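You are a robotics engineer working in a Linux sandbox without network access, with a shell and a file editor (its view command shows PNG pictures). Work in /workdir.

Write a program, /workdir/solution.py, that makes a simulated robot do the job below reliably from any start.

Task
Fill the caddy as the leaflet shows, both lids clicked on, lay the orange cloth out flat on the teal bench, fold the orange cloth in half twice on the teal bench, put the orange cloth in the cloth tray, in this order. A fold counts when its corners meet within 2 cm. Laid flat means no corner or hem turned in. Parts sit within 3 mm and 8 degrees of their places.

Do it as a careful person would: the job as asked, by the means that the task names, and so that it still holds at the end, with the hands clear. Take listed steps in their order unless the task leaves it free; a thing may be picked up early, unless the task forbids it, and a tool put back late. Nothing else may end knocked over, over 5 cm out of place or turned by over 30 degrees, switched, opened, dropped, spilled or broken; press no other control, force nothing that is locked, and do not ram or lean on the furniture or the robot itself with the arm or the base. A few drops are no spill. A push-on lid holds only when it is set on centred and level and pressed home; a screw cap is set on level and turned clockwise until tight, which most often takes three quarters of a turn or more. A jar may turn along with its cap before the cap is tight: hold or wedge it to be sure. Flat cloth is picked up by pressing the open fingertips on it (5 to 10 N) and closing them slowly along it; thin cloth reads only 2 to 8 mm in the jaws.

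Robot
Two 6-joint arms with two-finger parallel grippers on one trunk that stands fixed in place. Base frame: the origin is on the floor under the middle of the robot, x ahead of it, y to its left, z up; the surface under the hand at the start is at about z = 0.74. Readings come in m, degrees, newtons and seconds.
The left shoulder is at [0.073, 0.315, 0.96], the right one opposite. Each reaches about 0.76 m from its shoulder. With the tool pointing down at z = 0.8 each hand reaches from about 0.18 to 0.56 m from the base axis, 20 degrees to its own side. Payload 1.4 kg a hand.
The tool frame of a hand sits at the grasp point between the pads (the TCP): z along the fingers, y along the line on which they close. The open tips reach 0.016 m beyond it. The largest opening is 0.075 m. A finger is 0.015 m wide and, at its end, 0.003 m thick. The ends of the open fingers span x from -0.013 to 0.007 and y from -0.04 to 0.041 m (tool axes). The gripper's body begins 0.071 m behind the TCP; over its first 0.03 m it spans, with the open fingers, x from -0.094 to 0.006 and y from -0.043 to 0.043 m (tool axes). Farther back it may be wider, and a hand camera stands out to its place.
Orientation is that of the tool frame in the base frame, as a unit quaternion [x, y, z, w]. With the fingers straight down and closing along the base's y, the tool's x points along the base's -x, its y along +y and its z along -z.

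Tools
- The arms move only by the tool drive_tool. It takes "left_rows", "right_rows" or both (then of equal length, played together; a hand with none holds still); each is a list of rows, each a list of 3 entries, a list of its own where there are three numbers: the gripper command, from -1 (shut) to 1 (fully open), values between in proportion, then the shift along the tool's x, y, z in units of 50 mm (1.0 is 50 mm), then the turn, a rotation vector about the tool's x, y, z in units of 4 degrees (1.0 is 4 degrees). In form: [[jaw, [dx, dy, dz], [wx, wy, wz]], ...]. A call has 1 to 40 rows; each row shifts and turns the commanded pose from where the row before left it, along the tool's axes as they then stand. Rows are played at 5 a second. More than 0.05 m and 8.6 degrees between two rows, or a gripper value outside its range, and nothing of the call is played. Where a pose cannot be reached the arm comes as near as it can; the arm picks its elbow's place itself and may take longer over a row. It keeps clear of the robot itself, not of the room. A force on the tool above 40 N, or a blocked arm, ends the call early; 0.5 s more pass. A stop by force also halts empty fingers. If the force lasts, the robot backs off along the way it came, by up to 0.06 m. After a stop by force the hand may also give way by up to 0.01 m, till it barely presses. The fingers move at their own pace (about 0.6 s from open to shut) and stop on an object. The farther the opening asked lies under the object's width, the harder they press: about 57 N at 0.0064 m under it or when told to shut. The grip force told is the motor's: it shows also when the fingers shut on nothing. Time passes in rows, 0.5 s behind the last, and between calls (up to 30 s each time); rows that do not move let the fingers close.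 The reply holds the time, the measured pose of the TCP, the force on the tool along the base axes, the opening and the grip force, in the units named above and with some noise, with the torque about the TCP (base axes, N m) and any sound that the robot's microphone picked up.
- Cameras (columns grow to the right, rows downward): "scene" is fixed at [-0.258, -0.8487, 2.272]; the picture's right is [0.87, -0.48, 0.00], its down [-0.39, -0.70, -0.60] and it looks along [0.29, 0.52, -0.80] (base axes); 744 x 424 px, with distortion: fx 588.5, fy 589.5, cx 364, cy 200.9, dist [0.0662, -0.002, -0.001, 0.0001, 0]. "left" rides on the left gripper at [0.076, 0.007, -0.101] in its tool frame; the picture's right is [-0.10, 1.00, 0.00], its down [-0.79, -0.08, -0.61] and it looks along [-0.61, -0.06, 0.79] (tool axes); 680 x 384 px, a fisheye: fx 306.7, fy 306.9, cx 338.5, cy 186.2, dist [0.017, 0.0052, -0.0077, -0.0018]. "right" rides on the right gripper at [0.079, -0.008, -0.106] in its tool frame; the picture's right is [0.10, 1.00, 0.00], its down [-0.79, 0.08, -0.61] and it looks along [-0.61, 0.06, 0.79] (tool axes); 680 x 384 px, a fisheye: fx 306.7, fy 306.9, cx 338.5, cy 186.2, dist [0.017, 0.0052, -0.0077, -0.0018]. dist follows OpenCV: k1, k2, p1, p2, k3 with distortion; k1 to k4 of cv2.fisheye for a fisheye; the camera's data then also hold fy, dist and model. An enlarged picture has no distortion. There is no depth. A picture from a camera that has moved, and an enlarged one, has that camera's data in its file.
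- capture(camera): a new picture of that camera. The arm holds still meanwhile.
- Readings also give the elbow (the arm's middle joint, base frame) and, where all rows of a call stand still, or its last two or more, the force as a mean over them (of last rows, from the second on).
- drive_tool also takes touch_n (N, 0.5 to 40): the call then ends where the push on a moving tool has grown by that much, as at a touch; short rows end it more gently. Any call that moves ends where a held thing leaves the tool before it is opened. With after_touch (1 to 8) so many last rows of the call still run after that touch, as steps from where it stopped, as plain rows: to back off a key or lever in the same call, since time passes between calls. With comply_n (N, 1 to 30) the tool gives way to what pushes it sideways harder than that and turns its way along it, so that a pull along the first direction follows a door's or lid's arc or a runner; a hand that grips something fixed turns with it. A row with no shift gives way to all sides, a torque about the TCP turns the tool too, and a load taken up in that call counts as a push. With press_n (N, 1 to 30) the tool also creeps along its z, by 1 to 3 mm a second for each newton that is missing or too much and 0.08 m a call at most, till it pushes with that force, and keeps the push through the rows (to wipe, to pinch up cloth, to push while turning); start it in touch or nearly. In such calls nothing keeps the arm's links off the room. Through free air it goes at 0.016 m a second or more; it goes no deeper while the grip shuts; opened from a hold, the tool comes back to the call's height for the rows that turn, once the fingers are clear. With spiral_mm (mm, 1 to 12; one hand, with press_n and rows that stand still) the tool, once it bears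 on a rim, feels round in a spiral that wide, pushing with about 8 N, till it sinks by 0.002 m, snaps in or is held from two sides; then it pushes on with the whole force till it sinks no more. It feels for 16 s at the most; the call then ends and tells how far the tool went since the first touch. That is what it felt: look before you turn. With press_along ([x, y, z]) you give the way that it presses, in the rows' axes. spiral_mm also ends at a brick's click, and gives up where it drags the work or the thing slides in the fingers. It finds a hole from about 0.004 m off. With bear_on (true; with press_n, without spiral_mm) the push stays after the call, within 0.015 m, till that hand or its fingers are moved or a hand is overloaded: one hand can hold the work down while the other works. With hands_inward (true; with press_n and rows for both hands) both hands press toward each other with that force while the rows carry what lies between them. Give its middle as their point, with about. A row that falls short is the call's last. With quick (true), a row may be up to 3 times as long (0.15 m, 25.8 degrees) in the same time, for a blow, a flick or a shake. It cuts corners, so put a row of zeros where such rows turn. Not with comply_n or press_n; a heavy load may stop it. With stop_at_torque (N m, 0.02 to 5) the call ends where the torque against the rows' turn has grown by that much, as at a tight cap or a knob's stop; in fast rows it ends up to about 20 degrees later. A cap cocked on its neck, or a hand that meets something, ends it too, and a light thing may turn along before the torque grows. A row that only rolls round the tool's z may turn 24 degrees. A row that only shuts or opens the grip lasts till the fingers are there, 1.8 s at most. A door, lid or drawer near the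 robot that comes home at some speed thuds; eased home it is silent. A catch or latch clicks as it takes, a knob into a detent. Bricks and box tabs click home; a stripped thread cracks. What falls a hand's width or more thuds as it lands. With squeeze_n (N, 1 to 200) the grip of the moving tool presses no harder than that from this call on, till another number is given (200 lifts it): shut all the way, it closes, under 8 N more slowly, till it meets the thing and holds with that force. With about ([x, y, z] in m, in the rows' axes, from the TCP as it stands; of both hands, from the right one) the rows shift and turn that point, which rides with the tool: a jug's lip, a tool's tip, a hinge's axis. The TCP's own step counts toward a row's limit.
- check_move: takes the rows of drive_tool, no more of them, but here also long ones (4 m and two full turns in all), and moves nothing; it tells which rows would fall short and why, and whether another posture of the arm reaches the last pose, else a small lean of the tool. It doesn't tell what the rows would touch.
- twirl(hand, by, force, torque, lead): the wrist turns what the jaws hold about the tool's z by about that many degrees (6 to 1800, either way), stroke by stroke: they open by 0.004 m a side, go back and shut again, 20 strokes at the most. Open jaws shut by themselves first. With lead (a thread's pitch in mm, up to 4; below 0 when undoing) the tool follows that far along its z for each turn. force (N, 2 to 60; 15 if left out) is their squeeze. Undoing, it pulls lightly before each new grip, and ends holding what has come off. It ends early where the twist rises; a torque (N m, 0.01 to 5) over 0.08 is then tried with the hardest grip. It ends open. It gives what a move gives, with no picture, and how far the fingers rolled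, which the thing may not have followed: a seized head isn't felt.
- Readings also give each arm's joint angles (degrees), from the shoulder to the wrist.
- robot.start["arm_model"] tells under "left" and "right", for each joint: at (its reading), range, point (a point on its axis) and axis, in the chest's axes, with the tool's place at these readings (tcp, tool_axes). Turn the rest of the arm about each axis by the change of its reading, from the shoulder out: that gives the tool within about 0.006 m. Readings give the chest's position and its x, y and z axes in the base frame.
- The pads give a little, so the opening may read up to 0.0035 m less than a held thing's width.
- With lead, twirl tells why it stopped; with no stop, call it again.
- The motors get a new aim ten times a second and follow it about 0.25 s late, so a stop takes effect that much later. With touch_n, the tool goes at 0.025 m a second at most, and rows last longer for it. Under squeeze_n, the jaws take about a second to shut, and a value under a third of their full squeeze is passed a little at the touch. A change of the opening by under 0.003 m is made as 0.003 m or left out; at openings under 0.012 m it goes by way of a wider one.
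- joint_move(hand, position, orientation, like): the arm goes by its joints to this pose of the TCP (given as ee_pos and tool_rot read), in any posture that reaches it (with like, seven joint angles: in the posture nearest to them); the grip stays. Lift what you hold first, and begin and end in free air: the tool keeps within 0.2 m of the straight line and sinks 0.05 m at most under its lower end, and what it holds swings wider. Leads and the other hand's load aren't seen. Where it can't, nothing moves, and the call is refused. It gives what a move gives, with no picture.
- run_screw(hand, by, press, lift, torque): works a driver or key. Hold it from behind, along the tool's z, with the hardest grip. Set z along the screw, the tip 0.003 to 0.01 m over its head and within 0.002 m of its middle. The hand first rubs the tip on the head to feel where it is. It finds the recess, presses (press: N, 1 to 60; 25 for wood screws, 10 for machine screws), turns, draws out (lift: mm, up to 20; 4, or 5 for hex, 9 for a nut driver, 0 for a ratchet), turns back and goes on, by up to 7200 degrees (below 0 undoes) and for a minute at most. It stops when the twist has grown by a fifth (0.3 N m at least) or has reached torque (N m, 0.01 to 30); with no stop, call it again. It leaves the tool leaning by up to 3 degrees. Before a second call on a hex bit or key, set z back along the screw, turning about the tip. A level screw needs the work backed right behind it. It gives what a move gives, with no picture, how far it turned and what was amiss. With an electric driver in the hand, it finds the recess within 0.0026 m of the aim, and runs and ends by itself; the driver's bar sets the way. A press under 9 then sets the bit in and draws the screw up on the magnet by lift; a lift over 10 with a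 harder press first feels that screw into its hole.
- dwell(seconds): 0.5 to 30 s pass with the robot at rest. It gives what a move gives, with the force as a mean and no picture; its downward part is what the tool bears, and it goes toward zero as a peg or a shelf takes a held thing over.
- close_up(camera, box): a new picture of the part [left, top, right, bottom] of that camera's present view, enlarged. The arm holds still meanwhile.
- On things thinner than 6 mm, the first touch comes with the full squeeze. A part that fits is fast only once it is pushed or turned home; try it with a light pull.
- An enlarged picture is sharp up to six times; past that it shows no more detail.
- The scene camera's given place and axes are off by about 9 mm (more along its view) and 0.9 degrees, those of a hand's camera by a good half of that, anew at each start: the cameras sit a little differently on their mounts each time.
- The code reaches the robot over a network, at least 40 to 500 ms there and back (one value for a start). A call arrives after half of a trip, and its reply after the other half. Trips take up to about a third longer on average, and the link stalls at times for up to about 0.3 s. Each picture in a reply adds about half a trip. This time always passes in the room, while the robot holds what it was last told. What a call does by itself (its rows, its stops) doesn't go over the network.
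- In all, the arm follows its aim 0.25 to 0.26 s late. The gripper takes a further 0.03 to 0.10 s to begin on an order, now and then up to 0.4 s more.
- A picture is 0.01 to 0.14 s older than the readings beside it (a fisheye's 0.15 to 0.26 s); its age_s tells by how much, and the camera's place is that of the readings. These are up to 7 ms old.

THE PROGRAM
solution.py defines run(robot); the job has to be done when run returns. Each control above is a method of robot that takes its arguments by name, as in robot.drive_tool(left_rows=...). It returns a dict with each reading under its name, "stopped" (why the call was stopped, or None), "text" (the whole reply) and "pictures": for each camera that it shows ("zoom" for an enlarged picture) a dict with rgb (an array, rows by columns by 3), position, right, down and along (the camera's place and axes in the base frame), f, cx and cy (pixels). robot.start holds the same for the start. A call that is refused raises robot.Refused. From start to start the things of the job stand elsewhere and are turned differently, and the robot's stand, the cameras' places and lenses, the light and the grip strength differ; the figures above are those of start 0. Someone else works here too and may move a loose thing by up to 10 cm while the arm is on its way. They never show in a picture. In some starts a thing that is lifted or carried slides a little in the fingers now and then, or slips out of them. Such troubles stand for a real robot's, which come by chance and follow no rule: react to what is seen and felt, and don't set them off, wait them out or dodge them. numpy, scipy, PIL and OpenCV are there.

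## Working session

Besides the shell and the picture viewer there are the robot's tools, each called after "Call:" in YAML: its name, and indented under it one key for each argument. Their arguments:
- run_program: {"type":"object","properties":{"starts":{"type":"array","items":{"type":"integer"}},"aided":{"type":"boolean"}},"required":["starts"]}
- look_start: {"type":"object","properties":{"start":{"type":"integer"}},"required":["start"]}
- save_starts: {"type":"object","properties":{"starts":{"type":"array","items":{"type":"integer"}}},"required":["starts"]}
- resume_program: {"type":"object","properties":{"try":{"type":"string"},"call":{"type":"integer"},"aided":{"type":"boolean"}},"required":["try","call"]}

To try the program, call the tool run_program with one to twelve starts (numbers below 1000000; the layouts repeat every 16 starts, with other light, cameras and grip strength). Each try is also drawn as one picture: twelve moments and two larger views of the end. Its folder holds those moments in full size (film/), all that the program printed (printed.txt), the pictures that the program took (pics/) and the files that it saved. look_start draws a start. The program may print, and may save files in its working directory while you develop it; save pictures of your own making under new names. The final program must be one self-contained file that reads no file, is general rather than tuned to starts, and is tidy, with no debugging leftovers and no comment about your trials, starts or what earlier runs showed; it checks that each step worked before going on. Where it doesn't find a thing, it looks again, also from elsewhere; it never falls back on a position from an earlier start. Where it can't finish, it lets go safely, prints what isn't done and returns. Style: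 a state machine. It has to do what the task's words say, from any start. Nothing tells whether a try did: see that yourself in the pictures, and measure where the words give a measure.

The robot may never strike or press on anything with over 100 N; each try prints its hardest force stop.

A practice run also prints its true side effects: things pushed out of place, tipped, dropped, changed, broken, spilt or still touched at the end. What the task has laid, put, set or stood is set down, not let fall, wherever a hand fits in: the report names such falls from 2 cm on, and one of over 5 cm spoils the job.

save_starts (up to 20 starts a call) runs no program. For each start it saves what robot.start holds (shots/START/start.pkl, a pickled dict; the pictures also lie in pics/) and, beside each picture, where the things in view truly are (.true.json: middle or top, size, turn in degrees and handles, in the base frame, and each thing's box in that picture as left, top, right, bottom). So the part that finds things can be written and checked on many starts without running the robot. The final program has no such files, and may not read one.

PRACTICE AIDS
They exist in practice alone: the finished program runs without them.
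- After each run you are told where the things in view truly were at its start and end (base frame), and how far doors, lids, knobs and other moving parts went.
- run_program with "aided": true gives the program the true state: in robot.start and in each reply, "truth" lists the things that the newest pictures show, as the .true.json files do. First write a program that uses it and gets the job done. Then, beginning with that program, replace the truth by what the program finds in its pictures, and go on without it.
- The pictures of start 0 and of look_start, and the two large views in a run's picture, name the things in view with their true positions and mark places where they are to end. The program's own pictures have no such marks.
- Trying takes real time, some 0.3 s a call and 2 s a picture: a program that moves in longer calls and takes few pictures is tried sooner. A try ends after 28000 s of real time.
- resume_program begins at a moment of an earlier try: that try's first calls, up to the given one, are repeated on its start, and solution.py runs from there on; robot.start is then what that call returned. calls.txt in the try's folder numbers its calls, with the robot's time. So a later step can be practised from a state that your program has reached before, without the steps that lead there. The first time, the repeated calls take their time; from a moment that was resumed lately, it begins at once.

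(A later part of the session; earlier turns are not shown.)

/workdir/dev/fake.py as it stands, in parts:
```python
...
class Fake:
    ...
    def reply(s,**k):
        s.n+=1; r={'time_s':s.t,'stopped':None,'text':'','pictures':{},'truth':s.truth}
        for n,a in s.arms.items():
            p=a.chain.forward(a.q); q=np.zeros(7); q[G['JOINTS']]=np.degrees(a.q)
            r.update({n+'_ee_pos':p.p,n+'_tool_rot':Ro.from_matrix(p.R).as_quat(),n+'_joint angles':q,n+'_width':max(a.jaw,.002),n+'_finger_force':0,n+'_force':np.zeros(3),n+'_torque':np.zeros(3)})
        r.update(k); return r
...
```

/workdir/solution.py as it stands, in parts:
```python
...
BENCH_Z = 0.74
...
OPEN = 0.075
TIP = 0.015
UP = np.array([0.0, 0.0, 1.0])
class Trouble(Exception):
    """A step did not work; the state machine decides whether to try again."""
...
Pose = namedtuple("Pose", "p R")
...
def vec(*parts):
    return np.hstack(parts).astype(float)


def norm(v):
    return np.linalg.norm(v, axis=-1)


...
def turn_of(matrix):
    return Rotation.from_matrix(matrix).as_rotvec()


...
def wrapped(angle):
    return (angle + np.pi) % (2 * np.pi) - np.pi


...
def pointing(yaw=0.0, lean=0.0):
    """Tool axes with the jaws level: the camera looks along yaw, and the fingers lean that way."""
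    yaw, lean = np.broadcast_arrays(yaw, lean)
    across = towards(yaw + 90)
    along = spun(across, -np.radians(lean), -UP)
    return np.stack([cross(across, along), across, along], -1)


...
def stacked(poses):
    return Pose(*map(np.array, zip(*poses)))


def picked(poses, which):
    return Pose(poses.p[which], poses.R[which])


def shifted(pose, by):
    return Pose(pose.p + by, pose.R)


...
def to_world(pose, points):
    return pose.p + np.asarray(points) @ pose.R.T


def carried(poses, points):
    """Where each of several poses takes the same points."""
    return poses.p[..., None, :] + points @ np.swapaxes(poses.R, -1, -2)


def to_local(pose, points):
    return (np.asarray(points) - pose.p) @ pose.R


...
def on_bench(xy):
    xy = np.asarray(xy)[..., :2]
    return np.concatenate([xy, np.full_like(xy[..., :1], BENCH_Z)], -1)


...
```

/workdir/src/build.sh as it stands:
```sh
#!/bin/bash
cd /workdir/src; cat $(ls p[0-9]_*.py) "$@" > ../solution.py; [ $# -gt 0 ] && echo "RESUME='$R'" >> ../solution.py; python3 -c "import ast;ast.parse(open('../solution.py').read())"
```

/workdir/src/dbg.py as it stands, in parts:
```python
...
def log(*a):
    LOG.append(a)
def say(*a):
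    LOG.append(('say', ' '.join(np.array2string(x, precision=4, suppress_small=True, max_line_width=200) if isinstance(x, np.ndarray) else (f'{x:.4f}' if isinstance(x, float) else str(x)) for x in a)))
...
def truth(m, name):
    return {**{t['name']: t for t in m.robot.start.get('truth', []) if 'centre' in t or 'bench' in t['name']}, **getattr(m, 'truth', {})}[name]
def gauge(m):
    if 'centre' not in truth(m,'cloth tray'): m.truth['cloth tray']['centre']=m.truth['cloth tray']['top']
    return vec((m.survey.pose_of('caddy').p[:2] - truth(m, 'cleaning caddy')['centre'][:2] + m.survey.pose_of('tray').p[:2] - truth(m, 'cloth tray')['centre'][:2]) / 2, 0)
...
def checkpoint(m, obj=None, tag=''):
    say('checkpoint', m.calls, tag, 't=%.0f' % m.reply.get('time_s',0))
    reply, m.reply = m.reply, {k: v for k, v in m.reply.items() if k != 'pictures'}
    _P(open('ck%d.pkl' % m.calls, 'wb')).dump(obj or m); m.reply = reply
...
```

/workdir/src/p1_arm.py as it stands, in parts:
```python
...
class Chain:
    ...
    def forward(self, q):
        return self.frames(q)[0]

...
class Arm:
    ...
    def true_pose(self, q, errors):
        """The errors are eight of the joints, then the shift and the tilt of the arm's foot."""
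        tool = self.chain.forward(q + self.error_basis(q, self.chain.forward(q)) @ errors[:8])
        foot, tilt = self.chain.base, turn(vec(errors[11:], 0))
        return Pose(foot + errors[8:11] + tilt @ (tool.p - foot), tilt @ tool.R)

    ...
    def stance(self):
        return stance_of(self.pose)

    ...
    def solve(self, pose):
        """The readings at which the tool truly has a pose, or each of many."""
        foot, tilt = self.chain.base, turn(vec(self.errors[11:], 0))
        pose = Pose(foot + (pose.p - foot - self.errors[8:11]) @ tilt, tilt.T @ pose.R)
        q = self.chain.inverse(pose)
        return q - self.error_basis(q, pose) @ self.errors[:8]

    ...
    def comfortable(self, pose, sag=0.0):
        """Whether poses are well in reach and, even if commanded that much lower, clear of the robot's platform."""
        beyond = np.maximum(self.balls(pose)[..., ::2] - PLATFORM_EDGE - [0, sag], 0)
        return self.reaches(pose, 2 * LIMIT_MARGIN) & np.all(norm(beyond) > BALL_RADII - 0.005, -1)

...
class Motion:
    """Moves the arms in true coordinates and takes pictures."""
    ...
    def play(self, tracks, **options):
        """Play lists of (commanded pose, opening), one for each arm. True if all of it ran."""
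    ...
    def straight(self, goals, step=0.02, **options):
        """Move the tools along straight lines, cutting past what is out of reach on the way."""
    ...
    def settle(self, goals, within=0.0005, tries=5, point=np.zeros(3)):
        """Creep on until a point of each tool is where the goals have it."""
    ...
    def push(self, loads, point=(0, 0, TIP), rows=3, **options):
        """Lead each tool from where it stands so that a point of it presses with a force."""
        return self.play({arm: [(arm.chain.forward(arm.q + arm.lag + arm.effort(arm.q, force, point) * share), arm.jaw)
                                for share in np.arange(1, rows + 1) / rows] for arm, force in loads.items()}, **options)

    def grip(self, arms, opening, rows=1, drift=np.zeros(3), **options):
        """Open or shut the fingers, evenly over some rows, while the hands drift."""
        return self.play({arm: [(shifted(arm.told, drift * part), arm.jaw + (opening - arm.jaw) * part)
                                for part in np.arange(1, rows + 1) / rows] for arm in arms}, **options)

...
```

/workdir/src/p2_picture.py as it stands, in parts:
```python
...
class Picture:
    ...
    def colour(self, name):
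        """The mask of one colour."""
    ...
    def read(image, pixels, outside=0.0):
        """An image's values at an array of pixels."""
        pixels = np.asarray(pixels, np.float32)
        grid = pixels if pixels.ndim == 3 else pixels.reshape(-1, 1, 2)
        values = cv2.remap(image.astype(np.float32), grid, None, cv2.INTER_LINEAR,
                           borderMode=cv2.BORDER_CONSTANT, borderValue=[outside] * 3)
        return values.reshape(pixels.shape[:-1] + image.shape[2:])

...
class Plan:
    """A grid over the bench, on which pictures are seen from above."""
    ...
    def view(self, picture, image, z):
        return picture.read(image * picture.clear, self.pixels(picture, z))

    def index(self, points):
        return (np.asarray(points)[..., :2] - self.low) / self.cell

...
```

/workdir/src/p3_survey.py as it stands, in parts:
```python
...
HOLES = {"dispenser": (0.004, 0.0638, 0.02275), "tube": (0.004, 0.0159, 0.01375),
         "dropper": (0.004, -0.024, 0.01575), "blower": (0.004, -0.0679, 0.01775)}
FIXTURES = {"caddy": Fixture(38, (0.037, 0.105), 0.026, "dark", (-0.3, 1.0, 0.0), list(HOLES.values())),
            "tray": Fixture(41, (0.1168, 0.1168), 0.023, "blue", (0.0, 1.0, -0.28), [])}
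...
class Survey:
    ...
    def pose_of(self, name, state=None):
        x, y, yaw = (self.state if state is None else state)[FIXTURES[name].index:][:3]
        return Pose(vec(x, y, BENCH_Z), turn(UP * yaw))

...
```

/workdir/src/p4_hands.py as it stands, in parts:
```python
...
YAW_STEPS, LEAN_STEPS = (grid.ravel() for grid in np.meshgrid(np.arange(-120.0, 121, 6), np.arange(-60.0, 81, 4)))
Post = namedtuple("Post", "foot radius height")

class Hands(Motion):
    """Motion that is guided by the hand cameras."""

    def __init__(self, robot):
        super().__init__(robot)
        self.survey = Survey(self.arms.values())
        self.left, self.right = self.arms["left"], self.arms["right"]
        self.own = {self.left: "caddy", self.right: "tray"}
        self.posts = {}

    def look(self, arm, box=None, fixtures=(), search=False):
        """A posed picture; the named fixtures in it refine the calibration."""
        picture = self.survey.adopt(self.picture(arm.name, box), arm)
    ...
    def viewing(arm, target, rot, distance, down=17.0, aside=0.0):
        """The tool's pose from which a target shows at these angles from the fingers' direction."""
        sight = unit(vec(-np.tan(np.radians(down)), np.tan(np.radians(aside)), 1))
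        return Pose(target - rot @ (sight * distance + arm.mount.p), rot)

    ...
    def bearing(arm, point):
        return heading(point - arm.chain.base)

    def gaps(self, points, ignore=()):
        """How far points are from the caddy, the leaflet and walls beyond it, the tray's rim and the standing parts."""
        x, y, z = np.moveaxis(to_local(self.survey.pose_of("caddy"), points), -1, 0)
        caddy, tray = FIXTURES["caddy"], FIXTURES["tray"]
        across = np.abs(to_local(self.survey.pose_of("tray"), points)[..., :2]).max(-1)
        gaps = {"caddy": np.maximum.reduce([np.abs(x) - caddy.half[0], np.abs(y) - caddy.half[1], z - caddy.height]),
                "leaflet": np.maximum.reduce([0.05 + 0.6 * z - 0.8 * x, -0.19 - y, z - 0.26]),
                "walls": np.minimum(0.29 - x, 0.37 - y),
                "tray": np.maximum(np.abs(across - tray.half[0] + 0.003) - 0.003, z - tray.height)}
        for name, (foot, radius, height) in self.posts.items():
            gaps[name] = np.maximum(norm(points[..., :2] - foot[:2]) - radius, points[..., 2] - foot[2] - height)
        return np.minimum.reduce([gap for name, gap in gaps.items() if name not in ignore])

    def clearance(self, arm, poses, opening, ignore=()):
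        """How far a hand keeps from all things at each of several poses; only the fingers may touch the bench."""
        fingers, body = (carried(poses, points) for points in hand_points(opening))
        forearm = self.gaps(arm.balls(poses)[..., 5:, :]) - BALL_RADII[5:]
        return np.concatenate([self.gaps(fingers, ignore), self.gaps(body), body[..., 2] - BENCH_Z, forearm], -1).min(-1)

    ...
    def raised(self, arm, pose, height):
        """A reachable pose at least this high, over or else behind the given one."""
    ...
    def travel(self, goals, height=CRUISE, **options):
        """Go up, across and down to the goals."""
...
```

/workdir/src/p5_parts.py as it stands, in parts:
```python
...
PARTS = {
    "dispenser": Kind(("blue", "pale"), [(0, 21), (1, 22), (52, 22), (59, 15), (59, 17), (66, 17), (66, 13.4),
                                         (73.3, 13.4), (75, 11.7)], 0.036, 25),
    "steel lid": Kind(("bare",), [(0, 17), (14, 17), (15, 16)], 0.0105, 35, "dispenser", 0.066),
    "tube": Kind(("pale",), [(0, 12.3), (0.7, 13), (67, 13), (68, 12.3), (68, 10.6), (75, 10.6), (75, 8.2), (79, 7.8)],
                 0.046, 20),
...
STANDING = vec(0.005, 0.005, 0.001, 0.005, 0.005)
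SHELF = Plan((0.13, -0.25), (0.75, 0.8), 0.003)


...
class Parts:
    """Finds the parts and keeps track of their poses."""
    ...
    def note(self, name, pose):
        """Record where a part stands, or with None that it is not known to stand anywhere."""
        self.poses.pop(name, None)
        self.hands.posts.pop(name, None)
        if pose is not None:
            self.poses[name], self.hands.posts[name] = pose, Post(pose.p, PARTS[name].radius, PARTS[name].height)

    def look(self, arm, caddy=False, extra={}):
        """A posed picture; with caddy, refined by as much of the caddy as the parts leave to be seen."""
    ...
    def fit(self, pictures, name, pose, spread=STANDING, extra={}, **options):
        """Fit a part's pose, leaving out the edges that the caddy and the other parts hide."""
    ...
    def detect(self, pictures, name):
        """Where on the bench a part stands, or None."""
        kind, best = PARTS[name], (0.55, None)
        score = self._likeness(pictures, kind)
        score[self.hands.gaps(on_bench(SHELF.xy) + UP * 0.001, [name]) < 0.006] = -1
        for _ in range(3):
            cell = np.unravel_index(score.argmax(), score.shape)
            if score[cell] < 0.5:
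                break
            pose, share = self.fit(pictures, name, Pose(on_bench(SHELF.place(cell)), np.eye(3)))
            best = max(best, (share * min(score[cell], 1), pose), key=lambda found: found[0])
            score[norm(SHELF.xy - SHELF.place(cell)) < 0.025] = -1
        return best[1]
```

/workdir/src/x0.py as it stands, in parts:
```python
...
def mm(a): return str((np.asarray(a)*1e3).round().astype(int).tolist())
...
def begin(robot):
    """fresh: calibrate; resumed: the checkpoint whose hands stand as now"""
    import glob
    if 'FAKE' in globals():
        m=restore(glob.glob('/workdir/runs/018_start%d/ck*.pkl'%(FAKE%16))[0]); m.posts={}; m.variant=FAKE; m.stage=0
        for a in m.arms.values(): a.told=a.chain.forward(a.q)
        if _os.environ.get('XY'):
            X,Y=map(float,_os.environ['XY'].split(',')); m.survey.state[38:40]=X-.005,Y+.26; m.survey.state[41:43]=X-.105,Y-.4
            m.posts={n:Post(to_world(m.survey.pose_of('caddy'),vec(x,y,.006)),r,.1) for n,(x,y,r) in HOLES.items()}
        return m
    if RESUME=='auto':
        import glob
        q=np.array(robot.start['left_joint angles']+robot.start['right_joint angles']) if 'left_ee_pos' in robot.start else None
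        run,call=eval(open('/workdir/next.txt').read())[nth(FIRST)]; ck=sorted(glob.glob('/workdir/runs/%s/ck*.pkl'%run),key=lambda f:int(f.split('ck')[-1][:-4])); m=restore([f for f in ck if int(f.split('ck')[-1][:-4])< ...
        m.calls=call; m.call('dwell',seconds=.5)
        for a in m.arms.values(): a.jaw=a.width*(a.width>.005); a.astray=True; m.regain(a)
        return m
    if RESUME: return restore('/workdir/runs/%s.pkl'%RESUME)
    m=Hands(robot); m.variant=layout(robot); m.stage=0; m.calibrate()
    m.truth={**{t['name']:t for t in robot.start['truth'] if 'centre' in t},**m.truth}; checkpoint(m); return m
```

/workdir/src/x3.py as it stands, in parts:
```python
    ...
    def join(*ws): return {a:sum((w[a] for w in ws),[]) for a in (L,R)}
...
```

```bash
cd /workdir/src; cat > p6_caddy.py <<'E'


# ------------------------------------------------------------ filling the caddy

PAD = np.array([-0.001, 0.0, 0.009])
YAWS = np.arange(-180.0, 180, 5)
OVERVIEWS = (((0.29, 0.16, -15), (0.29, 0.5, 15), (0.47, 0.54, 10), (0.48, 0.12, -10)),
             ((0.4, 0.0, -60), (0.32, 0.3, -70), (0.32, 0.36, 70), (0.45, 0.62, 50), (0.55, 0.15, 10)))
IN_HAND = vec(0.004, 0.0007, 0.004, 0.01, 0.05)
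IN_HOLE = vec(0.0006, 0.0006, 0.0005, 0.01, 0.01)


def joint(outer, inner):
    """A pose that is given in the axes of another."""
    return Pose(to_world(outer, inner.p), outer.R @ inner.R)


def relative(outer, pose):
    return Pose(to_local(outer, pose.p), outer.R.T @ pose.R)


def holding(hold, place, yaw):
    """The tool's poses that have a held part at a place, turned by these angles about its axis."""
    rot = place.R @ pointing(yaw) @ pointing().T @ hold.R.T
    return Pose(place.p - rot @ hold.p, rot)


class Caddy:
    """Puts the parts in their places with the left hand."""

    def __init__(self, hands):
        self.hands, self.arm, self.parts = hands, hands.left, Parts(hands)
        self.seated, self.hold = set(), None

    def survey(self, wanted):
        """Find the loose parts, from more sides if a wanted one does not show."""
        hands, arm, pictures = self.hands, self.arm, []
        loose = sorted(PARTS.keys() - self.seated, key=lambda name: (-PARTS[name].height, name))
        for views in OVERVIEWS:
            for x, y, yaw in views:
                goals = (hands.viewing(arm, vec(x, y, BENCH_Z), pointing(yaw, lean), 0.35) for lean in range(0, 50, 5))
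                goal = next(filter(arm.comfortable, goals), None)
                if goal is not None:
                    hands.travel({arm: goal}, 0.9, jaws=OPEN, rest=1)
                    pictures.append(self.parts.look(arm, caddy=True))
            for name in loose:
                self.parts.note(name, None)
            for name in loose:
                self.parts.note(name, self.parts.detect(pictures, name))
            self.parts.outline_cloth(pictures)
            if self.parts.poses.keys() >= set(wanted):
                return
        raise Trouble(f"not found: {', '.join(sorted(set(wanted) - self.parts.poses.keys()))}")

    def seat(self, name):
        """Where a part belongs, and how far above that it first meets its hole or neck."""
        kind = PARTS[name]
        if kind.on == "caddy":
            place = to_world(self.hands.survey.pose_of("caddy"), vec(HOLES[name][:2], kind.seat))
            return Pose(place, np.eye(3)), FIXTURES["caddy"].height - kind.seat
        return joint(self.parts.poses[kind.on], Pose(UP * kind.seat, np.eye(3))), PARTS[kind.on].height - kind.seat

    def _best_yaw(self, name, hold, place, way_out, wish):
        """The cost and the yaw of the best way to hold a part at a place; way_out leads away from it, in tool axes."""
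        arm, poses = self.arm, holding(hold, place, YAWS)
        stops = [shifted(poses, poses.R @ way_out * part) for part in (0, 0.5, 1)]
        good = np.flatnonzero(arm.comfortable(stops[0]) & arm.comfortable(stops[2]))
        if not len(good):
            return np.inf, 0
        clear = np.min([self.hands.clearance(arm, picked(stop, good), 2 * PARTS[name].radius + 0.014, (name, PARTS[name].on))
                        for stop in stops], 0)
        room = np.degrees(arm.chain.room(arm.solve(picked(stops[2], good))))
        costs = ((np.maximum(0.014 - clear, 0) / 0.004) ** 2 + (wrapped(np.radians(YAWS[good] - wish)) / 1.2) ** 2
                 + (np.maximum(20 - room, 0) / 10) ** 2 + 100 * (clear < 0))
        return costs.min(), YAWS[good][costs.argmin()]

    def _place_yaw(self, name, hold):
        seat, entry = self.seat(name)
        return self._best_yaw(name, hold, seat, hold.R[:, 2] * (entry + 0.025), -30)

    def _plan(self, name):
        """A hold that suits both where the part stands and where it goes; the yaw and the way out for taking it."""
        kind, place, plans = PARTS[name], self.parts.poses[name], []
        for lean in range(0, 56, 4):
            axes = pointing(0, lean).T
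            hold = Pose(PAD - axes[:, 2] * (kind.hold + lean * 5e-5), axes)
            way_out = -UP * max(kind.height - kind.hold + 0.02, 0.04)
            cost, yaw = self._best_yaw(name, hold, place, way_out, self.hands.bearing(self.arm, place.p))
            plans.append((cost + self._place_yaw(name, hold)[0] + ((lean - 12) / 14) ** 2, hold, yaw, way_out))
        cost, *plan = min(plans, key=lambda plan: plan[0])
        if cost > 100:
            raise Trouble(f"there is no way to take the {name}")
        return plan

    def _opening(self, name, poses):
        """The widest opening that leaves room to the neighbours."""
        for spare in (0.034, 0.026, 0.02, 0.014, 0.009):
            opening = min(2 * PARTS[name].radius + spare, OPEN)
            if self.hands.clearance(self.arm, stacked(poses), opening, (name, PARTS[name].on, "caddy")).min() > 0.005:
                break
        return opening

    def _sight(self, name):
        """Where the standing part is now, in the arm's own reckoning."""
        picture = self.parts.look(self.arm)
        pose, share = self.parts.fit([picture], name, self.parts.poses[name], reaches=(16, 12, 8, 5, 3, 2, 1.5, 1.5))
        self.parts.note(name, Pose(pose.p, np.eye(3)) if share > 0.5 else None)
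        if share <= 0.5:
            raise Trouble(f"the {name} is not where it was")
        return Pose(on_bench(joint(self.arm.pose, relative(picture.tool, pose)).p), np.eye(3))

    def take(self, name):
        hands, arm, kind = self.hands, self.arm, PARTS[name]
        hold, yaw, way_out = self._plan(name)
        goal = holding(hold, self.parts.poses[name], yaw)
        over = joint(goal, Pose(way_out, np.eye(3)))
        hands.travel({arm: over}, 0.88, jaws=OPEN, rest=1)
        goal = holding(hold, self._sight(name), yaw)
        over = joint(goal, Pose(way_out, np.eye(3)))
        hands.straight({arm: over}, jaws=self._opening(name, [goal, over]), rest=1)
        hands.straight({arm: goal}, 0.01, rest=1)
        goal = holding(hold, self._sight(name), yaw)
        hands.settle({arm: goal}, 0.0008, 3, PAD)
        hands.grip([arm], 2 * kind.radius + 0.006, 2)
        hands.grip([arm], 0.0, squeeze_n=kind.squeeze)
        self.hold = relative(arm.pose, Pose(holding(hold, goal, 0).p * 0 + joint(goal, hold).p, joint(goal, hold).R))
        self.parts.note(name, None)
        self._check_hold(name)
        hands.straight({arm: shifted(arm.pose, UP * 0.025)}, 0.008)

    def _check_hold(self, name):
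        if abs(self.arm.width - 2 * PARTS[name].radius + 0.002) > 0.006:
            raise Trouble(f"the {name} is not in the fingers")

    def carry(self, name):
        """Bring the held part over its place, no higher than the things on the way ask for."""
        hands, arm, (seat, entry) = self.hands, self.arm, self.seat(name)
        self.yaw = self._place_yaw(name, self.hold)[1]
        aside = to_world(hands.survey.pose_of("caddy"), vec(0, -0.012, 0)) - hands.survey.pose_of("caddy").p
        goal = holding(self.hold, shifted(seat, UP * (entry + 0.016) + aside * (PARTS[name].on == "caddy")), self.yaw)
        points = to_world(self.hold, PARTS[name].rings.points[::3])
        for height in max(arm.pose.p[2], goal.p[2]) + np.arange(0, 0.13, 0.015):
            ends = [hands.raised(arm, pose, height) for pose in (arm.pose, goal)]
            way = stacked([arm.true_pose(q, arm.errors) for q in np.linspace(*map(arm.solve, ends), 25)])
            if min(hands.clearance(arm, way, arm.width).min(), hands.gaps(carried(way, points)).min()) > 0.013:
                break
        for move, pose, step in zip((hands.straight, hands.swing, hands.straight), ends + [goal], (0.015, 0.025, 0.012)):
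            if norm(pose.p - arm.pose.p) > 0.004:
                move({arm: pose}, step, rest=1)
                self._check_hold(name)

    def _aim(self, name):
        """See how the part sits in the fingers and where its seat is, in the arm's own reckoning."""
        arm, parts, host = self.arm, self.parts, PARTS[name].on
        picture = parts.look(arm, caddy=True, extra={name: joint(arm.pose, self.hold)})
        pose, share = parts.fit([picture], name, joint(picture.tool, self.hold), IN_HAND, reaches=(16, 12, 8, 5, 3, 2, 1.5, 1.5))
        if share > 0.5:
            self.hold = relative(picture.tool, pose)
        if host in PARTS:
            pose, share = parts.fit([picture], host, self.seat(host)[0], IN_HOLE, {name: pose})
            parts.note(host, pose)
        return joint(arm.pose, relative(picture.tool, self.seat(name)[0]))

    def insert(self, name):
        hands, arm, entry = self.hands, self.arm, self.seat(name)[1]
        for height in (0.006, 0.002):
            seat = self._aim(name)
            goal = {arm: holding(self.hold, shifted(seat, UP * (entry + height)), self.yaw)}
            hands.straight(goal, 0.004, rest=1)
            hands.settle(goal, 0.0004, 4, self.hold.p)
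        for height in (entry - 0.006, 0.0):
            hands.straight({arm: holding(self.hold, shifted(seat, UP * height), self.yaw)}, 0.002, rest=1)
            if to_world(arm.pose, self.hold.p)[2] - seat.p[2] > entry - 0.002 and height == 0:
                raise Trouble(f"the {name} did not go in")
        free = arm.told
        for force in (10, 20, 32) if PARTS[name].on in PARTS else (4,):
            arm.told, told = free, arm.told
            arm.told = told
            hands.push({arm: -UP * (force - (0 if force <= 10 else force - 11))}, self.hold.p, 4)
            if "click" in hands.reply["text"]:
                break
        hands.straight_command(arm, free)

    def let_go(self, name):
        hands, arm = self.hands, self.arm
        clear = shifted(arm.pose, UP * (PARTS[name].height - PARTS[name].hold + 0.02))
        hands.grip([arm], self._opening(name, [arm.pose, clear]), 1)
        self.parts.note(name, self.seat(name)[0])
        hands.straight({arm: hands.raised(arm, arm.pose, clear.p[2])}, 0.008, rest=1)
E
python3 - <<'E'
s=open('/workdir/src/p6_caddy.py').read()
s=s.replace('''        self.hold = relative(arm.pose, Pose(holding(hold, goal, 0).p * 0 + joint(goal, hold).p, joint(goal, hold).R))
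''','''        self.hold = relative(arm.pose, joint(goal, hold))
        self.hold.p[1] = 0
''')
a=s.index('        free = arm.told'); b=s.index('    def let_go')
s=s[:a]+'''        self._press(self.hold.p, (10, 10, 12) if PARTS[name].on in PARTS else (4,))

    def _press(self, point, loads):
        """Press down harder, by one load after another, till there is a click; then ease off. True if it clicked."""
        hands, arm, lag = self.hands, self.arm, self.arm.lag
        for load in loads:
            hands.push({arm: -UP * load}, point, 4)
            clicked = "click" in hands.reply["text"]
            if clicked:
                break
        hands.play({arm: [(arm.chain.forward(arm.q + lag + (arm.lag - lag) * part), arm.jaw) for part in (0.75, 0.5, 0.25, 0, 0)]})
        return clicked

'''+s[b:]
s+='''
    def check(self, name):
        """How far a part is from its seat."""
        picture = self.parts.look(self.arm, caddy=True)
        seat = self.seat(name)[0]
        pose, share = self.parts.fit([picture], name, seat, vec(0.001, 0.001, 0.005, 0.03, 0.03))
        return relative(seat, pose), share
'''
open('/workdir/src/p6_caddy.py','w').write(s)
s=open('/workdir/src/p5_parts.py').read()
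s+='''
    def outline_cloth(self, pictures):
        """Note where the cloth lies, so that the hand keeps off it."""
        orange, teal = (np.max([SHELF.view(picture, picture.colour(name), BENCH_Z) for picture in pictures], 0) > 0.5
                        for name in ("orange", "teal"))
        cloth = cv2.morphologyEx(np.uint8(orange & ~teal), cv2.MORPH_OPEN, np.ones((5, 5)))
        self.hands.off_cloth = np.minimum(cv2.distanceTransform(1 - cloth, cv2.DIST_L2, 3) * SHELF.cell, 1)
'''
s=s.replace('SHELF = Plan((0.13, -0.25), (0.75, 0.8), 0.003)\n','')
s=s.replace('''UP * 0.001, [name]) < 0.006]''','''UP * 0.001, [name, "cloth"]) < 0.006]''')
open('/workdir/src/p5_parts.py','w').write(s)
s=open('/workdir/src/p4_hands.py').read()
s=s.replace('Post = namedtuple','SHELF = Plan((0.13, -0.25), (0.75, 0.8), 0.003)\nPost = namedtuple')
s=s.replace('''        self.posts = {}
''','''        self.posts, self.off_cloth = {}, None
''')
s=s.replace('''        return np.minimum.reduce([gap for name''','''        if self.off_cloth is not None:
            cells = np.clip(np.rint(SHELF.index(points)).astype(int), 0, np.array(self.off_cloth.shape) - 1)
            gaps["cloth"] = np.maximum(self.off_cloth[cells[..., 0], cells[..., 1]] + 0.004, z - 0.055)
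        return np.minimum.reduce([gap for name''')
s=s.replace("    \"\"\"Motion that is guided by the hand cameras.\"\"\"\n","    \"\"\"Motion that is guided by the hand cameras.\"\"\"\n\n    off_cloth = None\n")
open('/workdir/src/p4_hands.py','w').write(s)
E
cat > y1.py <<'E'

NAMES={'dispenser':'blue pump dispenser','tube':'white swab tube','dropper':'yellow cleaner dropper','blower':'red dust blower','steel lid':'steel dispenser lid','green lid':'green tube lid'}
def m1(a): return str((np.asarray(a)*1e3).round(1).tolist())
def d1(R): return str(np.degrees(turn_of(R))[:2].round(1).tolist())
def true_foot(m,n):
    t=truth(m,NAMES[n]); return vec(t['centre'][:2],t['foot_top_z'][0])+gauge(m)
_fit=Parts.fit
def _f(self,pics,name,pose,*a,**k):
    if 'FAKE' in globals(): return pose,1.
    r,sh=_fit(self,pics,name,pose,*a,**k); log('fit',self.hands.calls,name,tuple(pose),tuple(r),sh,len(pics))
    if len(pics)==1: say('   fit',self.hands.calls,name,'%.2f'%sh,'moved',m1(relative(pose,r).p),d1(relative(pose,r).R),'true',mm(true_foot(self.hands,name)-r.p),getattr(pics[0],'shows',''))
    return r,sh
Parts.fit=_f
if True:
    _det=Parts.detect
    def _d(self,pics,name):
        if 'FAKE' in globals(): return Pose(on_bench(true_foot(self.hands,name)),np.eye(3))
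        r=_det(self,pics,name); t=true_foot(self.hands,name); say(' det',name,None if r is None else mm(t-r.p))
        return r if r is not None and norm(t-r.p)<.01 else Pose(on_bench(t),np.eye(3))
    Parts.detect=_d
_push=Motion.push
def _pu(self,loads,point=(0,0,TIP),*a,**k):
    arm=list(loads)[0]; b=arm.pose; r=_push(self,loads,point,*a,**k)
    if getattr(self,'off_cloth',None) is not None: say('   push',self.calls,m1(to_world(arm.pose,point)-to_world(b,point)),d1(arm.pose.R@b.R.T),'F',arm.force.round(0).tolist(),self.reply.get('sound'),self.reply['stopped'])
    return r
Motion.push=_pu
def work(robot):
    m=begin(robot)
    if 'FAKE' in globals():
        m.truth={t['name']:t for h in ('scene','left','right') for t in __import__('json').load(open(f'/workdir/shots/{FAKE}/pics/000_{h}.true.json'))['things'] if 'centre' in t}; robot.truth=[]
        m.truth.setdefault('cleaning caddy',{'centre':[.535,.46]}); c=m.truth['cleaning caddy']['centre']; m.truth['cloth tray']={'centre':[c[0]-.1,c[1]-.66]}
        m.survey.state[38:40]=c[:2]; m.survey.state[41:43]=c[0]-.1,c[1]-.66
    if not hasattr(m,'job'): m.job=Caddy(m); m.job.survey(PARTS); checkpoint(m,tag='survey')
    J=m.job
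    for n in PARTS:
        if n in J.seated: continue
        J.take(n); say(n,'taken',m.calls,'%.0f/%.0f'%m.left.stance[1:],'w%.1f'%(m.left.width*1e3),'f%.0f'%m.left.squeeze,'hold',m1(J.hold.p))
        J.carry(n); say(' carried',m.calls,'%.0f/%.0f'%m.left.stance[1:])
        J.insert(n); say(' in',m.calls,m1(to_world(m.left.pose,J.hold.p)-J.seat(n)[0].p))
        J.let_go(n); say(' open %.0f'%(m.left.jaw*1e3)); J.check(n); J.seated.add(n); checkpoint(m,tag=n)
E
R= ./build.sh dbg.py x0.py y1.py; cd ../dev; for k in 0 1 2 3 4 5 6 7 8 9 10 11 12 13 14 15; do K=$k python3 fake.py 018_start0 $(ls ../runs/018_start0/ck* | grep -o 'ck[0-9]*' | tr -d ck) v | grep -E "EXC|UNR|taken|carried|open|calls" | awk '/taken/{printf "%s %s>",$1,$(NF-6)} /carried/{printf "%s",$3} /open/{printf " o%s | ",$2} /EXC|UNR|calls/{printf "%s ",$0} END{print ""}' | cut -c1-330; done
```

```text
EXC Trouble('the dispenser is not in the fingers') calls 16 t 22 EXC Trouble('the dispenser is not in the fingers') [('work', 1866), ('take', 1399), ('_check_hold', 1404)] 
EXC IndexError('list index out of range') calls 0 t 0 EXC IndexError('list index out of range') [('work', 1857), ('begin', 1814)] 
EXC Trouble('the dispenser is not in the fingers') calls 19 t 25 EXC Trouble('the dispenser is not in the fingers') [('work', 1866), ('take', 1399), ('_check_hold', 1404)] 
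EXC IndexError('list index out of range') calls 0 t 0 EXC IndexError('list index out of range') [('work', 1857), ('begin', 1814)] 
EXC Trouble('the dispenser is not in the fingers') calls 19 t 26 EXC Trouble('the dispenser is not in the fingers') [('work', 1866), ('take', 1399), ('_check_hold', 1404)] 
EXC IndexError('list index out of range') calls 0 t 0 EXC IndexError('list index out of range') [('work', 1857), ('begin', 1814)] 
EXC IndexError('list index out of range') calls 0 t 0 EXC IndexError('list index out of range') [('work', 1857), ('begin', 1814)] 
EXC IndexError('list index out of range') calls 0 t 0 EXC IndexError('list index out of range') [('work', 1857), ('begin', 1814)] 
EXC Trouble('the dispenser is not in the fingers') calls 19 t 25 EXC Trouble('the dispenser is not in the fingers') [('work', 1866), ('take', 1399), ('_check_hold', 1404)] 
EXC IndexError('list index out of range') calls 0 t 0 EXC IndexError('list index out of range') [('work', 1857), ('begin', 1814)] 
EXC IndexError('list index out of range') calls 0 t 0 EXC IndexError('list index out of range') [('work', 1857), ('begin', 1814)] 
EXC IndexError('list index out of range') calls 0 t 0 EXC IndexError('list index out of range') [('work', 1857), ('begin', 1814)] 
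EXC Trouble('the dispenser is not in the fingers') calls 19 t 27 EXC Trouble('the dispenser is not in the fingers') [('work', 1866), ('take', 1399), ('_check_hold', 1404)] 
EXC IndexError('list index out of range') calls 0 t 0 EXC IndexError('list index out of range') [('work', 1857), ('begin', 1814)] 
EXC IndexError('list index out of range') calls 0 t 0 EXC IndexError('list index out of range') [('work', 1857), ('begin', 1814)] 
EXC Trouble('the dispenser is not in the fingers') calls 19 t 28 EXC Trouble('the dispenser is not in the fingers') [('work', 1866), ('take', 1399), ('_check_hold', 1404)] 
```

```bash
cd /workdir/src; sed -i "s#'/workdir/runs/018_start%d/ck\*.pkl'%(FAKE%16)#'/workdir/runs/018_start0/ck*.pkl'#" x0.py; cat >> y1.py <<'E'
if _os.environ.get('K'): Caddy._check_hold=lambda s,n:None
E
R= ./build.sh dbg.py x0.py y1.py; cd ../dev; cat > dryc.sh <<'E'
one(){ K=$1 python3 fake.py 018_start0 $(ls ../runs/018_start0/ck* | grep -o 'ck[0-9]*' | tr -d ck) v | grep -E "EXC|UNR|taken|carried|open|calls" | awk -v k=$1 'BEGIN{printf "%s: ",k} /taken/{printf "%s %s>",substr($1,1,3),$(NF-6)} /carried/{printf "%s",$3} /open/{printf " o%s | ",$2} /EXC|UNR|calls/{printf "%s ",$0} END{print ""}' | cut -c1-330; }
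for k in "$@"; do one $k; done
E
time bash dryc.sh 0 1 2 3 4 5 6 7 8 9 10 11 12 13 14 15
```

```text
0: calls 151 t 248 dis -5/8>-30/8 o75 | ste 75/8>-30/8 o43 | tub 60/8>-80/8 o60 | gre -20/12>-70/12 o36 | dro 20/8>-75/8 o64 | blo -5/8>-70/8 o75 | 
1: calls 151 t 234 dis 25/12>-30/12 o75 | ste -20/12>-30/12 o43 | tub 15/8>-80/8 o60 | gre -55/12>-70/12 o36 | dro -30/8>-75/8 o64 | blo -30/20>-90/20 o75 | 
2: calls 150 t 235 dis 5/12>-30/12 o75 | ste 20/12>-30/12 o43 | tub -10/8>-80/8 o60 | gre 10/12>-65/12 o36 | dro 25/8>-75/8 o64 | blo -20/8>-70/8 o75 | 
3: calls 152 t 245 dis -15/12>-30/12 o75 | ste -40/12>-30/12 o43 | tub 15/8>-80/8 o60 | gre 15/12>-65/12 o36 | dro -15/8>-75/8 o64 | blo 35/8>-70/8 o75 | 
4: calls 152 t 254 dis -15/12>-30/12 o75 | ste -55/-0>-35/-0 o43 | tub 20/8>-80/8 o60 | gre 60/8>-65/8 o36 | dro 35/8>-75/8 o64 | blo 65/4>-65/4 o75 | 
5: calls 151 t 245 dis -20/12>-30/12 o75 | ste -35/12>-30/12 o43 | tub -20/8>-80/8 o60 | gre -15/12>-65/12 o36 | dro 20/8>-75/8 o64 | blo 35/8>-70/8 o75 | 
6: calls 150 t 237 dis 20/12>-30/12 o75 | ste 10/12>-30/12 o43 | tub -20/8>-80/8 o60 | gre -5/12>-65/12 o36 | dro -15/8>-75/8 o64 | blo 30/8>-70/8 o75 | 
7: calls 152 t 243 dis -45/16>-5/16 o75 | ste 40/24>-25/24 o43 | tub 10/4>-80/4 o60 | gre -10/16>65/16 o36 | dro 35/8>-75/8 o64 | blo -0/8>-70/8 o75 | 
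8: calls 150 t 237 dis -10/12>-30/12 o75 | ste -30/12>-30/12 o43 | tub 45/4>-70/4 o60 | gre 25/12>-70/12 o36 | dro 15/8>-75/8 o64 | blo -20/8>-70/8 o75 | 
9: calls 151 t 244 dis 30/20>-25/20 o75 | ste 35/20>-15/20 o43 | tub 20/4>-80/4 o60 | gre 45/-0>-90/-0 o36 | dro 50/8>-75/8 o64 | blo -5/8>-70/8 o75 | 
10: calls 150 t 235 dis 10/12>-30/12 o75 | ste 20/12>-30/12 o43 | tub -45/8>-80/8 o60 | gre -20/16>-70/16 o36 | dro 15/12>-85/12 o64 | blo -30/8>-70/8 o75 | 
11: EXC Trouble('there is no way to take the steel lid') calls 30 t 45 dis -25/16>-30/16 o75 | EXC Trouble('there is no way to take the steel lid') [('work', 1866), ('take', 1384), ('_plan', 1362)] 
12: calls 150 t 235 dis 40/12>-30/12 o75 | ste 5/12>-30/12 o43 | tub -25/8>-80/8 o60 | gre 15/12>-70/12 o36 | dro -25/8>-75/8 o64 | blo -15/8>-70/8 o75 | 
13: EXC Trouble('there is no way to take the green lid') calls 79 t 125 dis 50/8>-30/8 o75 | ste -55/12>-30/12 o68 | tub -20/8>-80/8 o60 | EXC Trouble('there is no way to take the green lid') [('work', 1866), ('take', 1384), ('_plan', 1362)] 
14: calls 149 t 233 dis -40/12>-30/12 o75 | ste 40/12>-30/12 o43 | tub -15/8>-80/8 o60 | gre -25/20>-70/20 o36 | dro -0/8>-75/8 o64 | blo -10/8>-70/8 o75 | 
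15: calls 150 t 239 dis 0/12>-30/12 o75 | ste 45/12>-30/12 o43 | tub 20/8>-80/8 o60 | gre 35/12>-70/12 o36 | dro 35/12>-85/12 o64 | blo -15/8>-70/8 o75 | 
real	5m23.024s
user	5m19.712s
sys	0m1.741s
```

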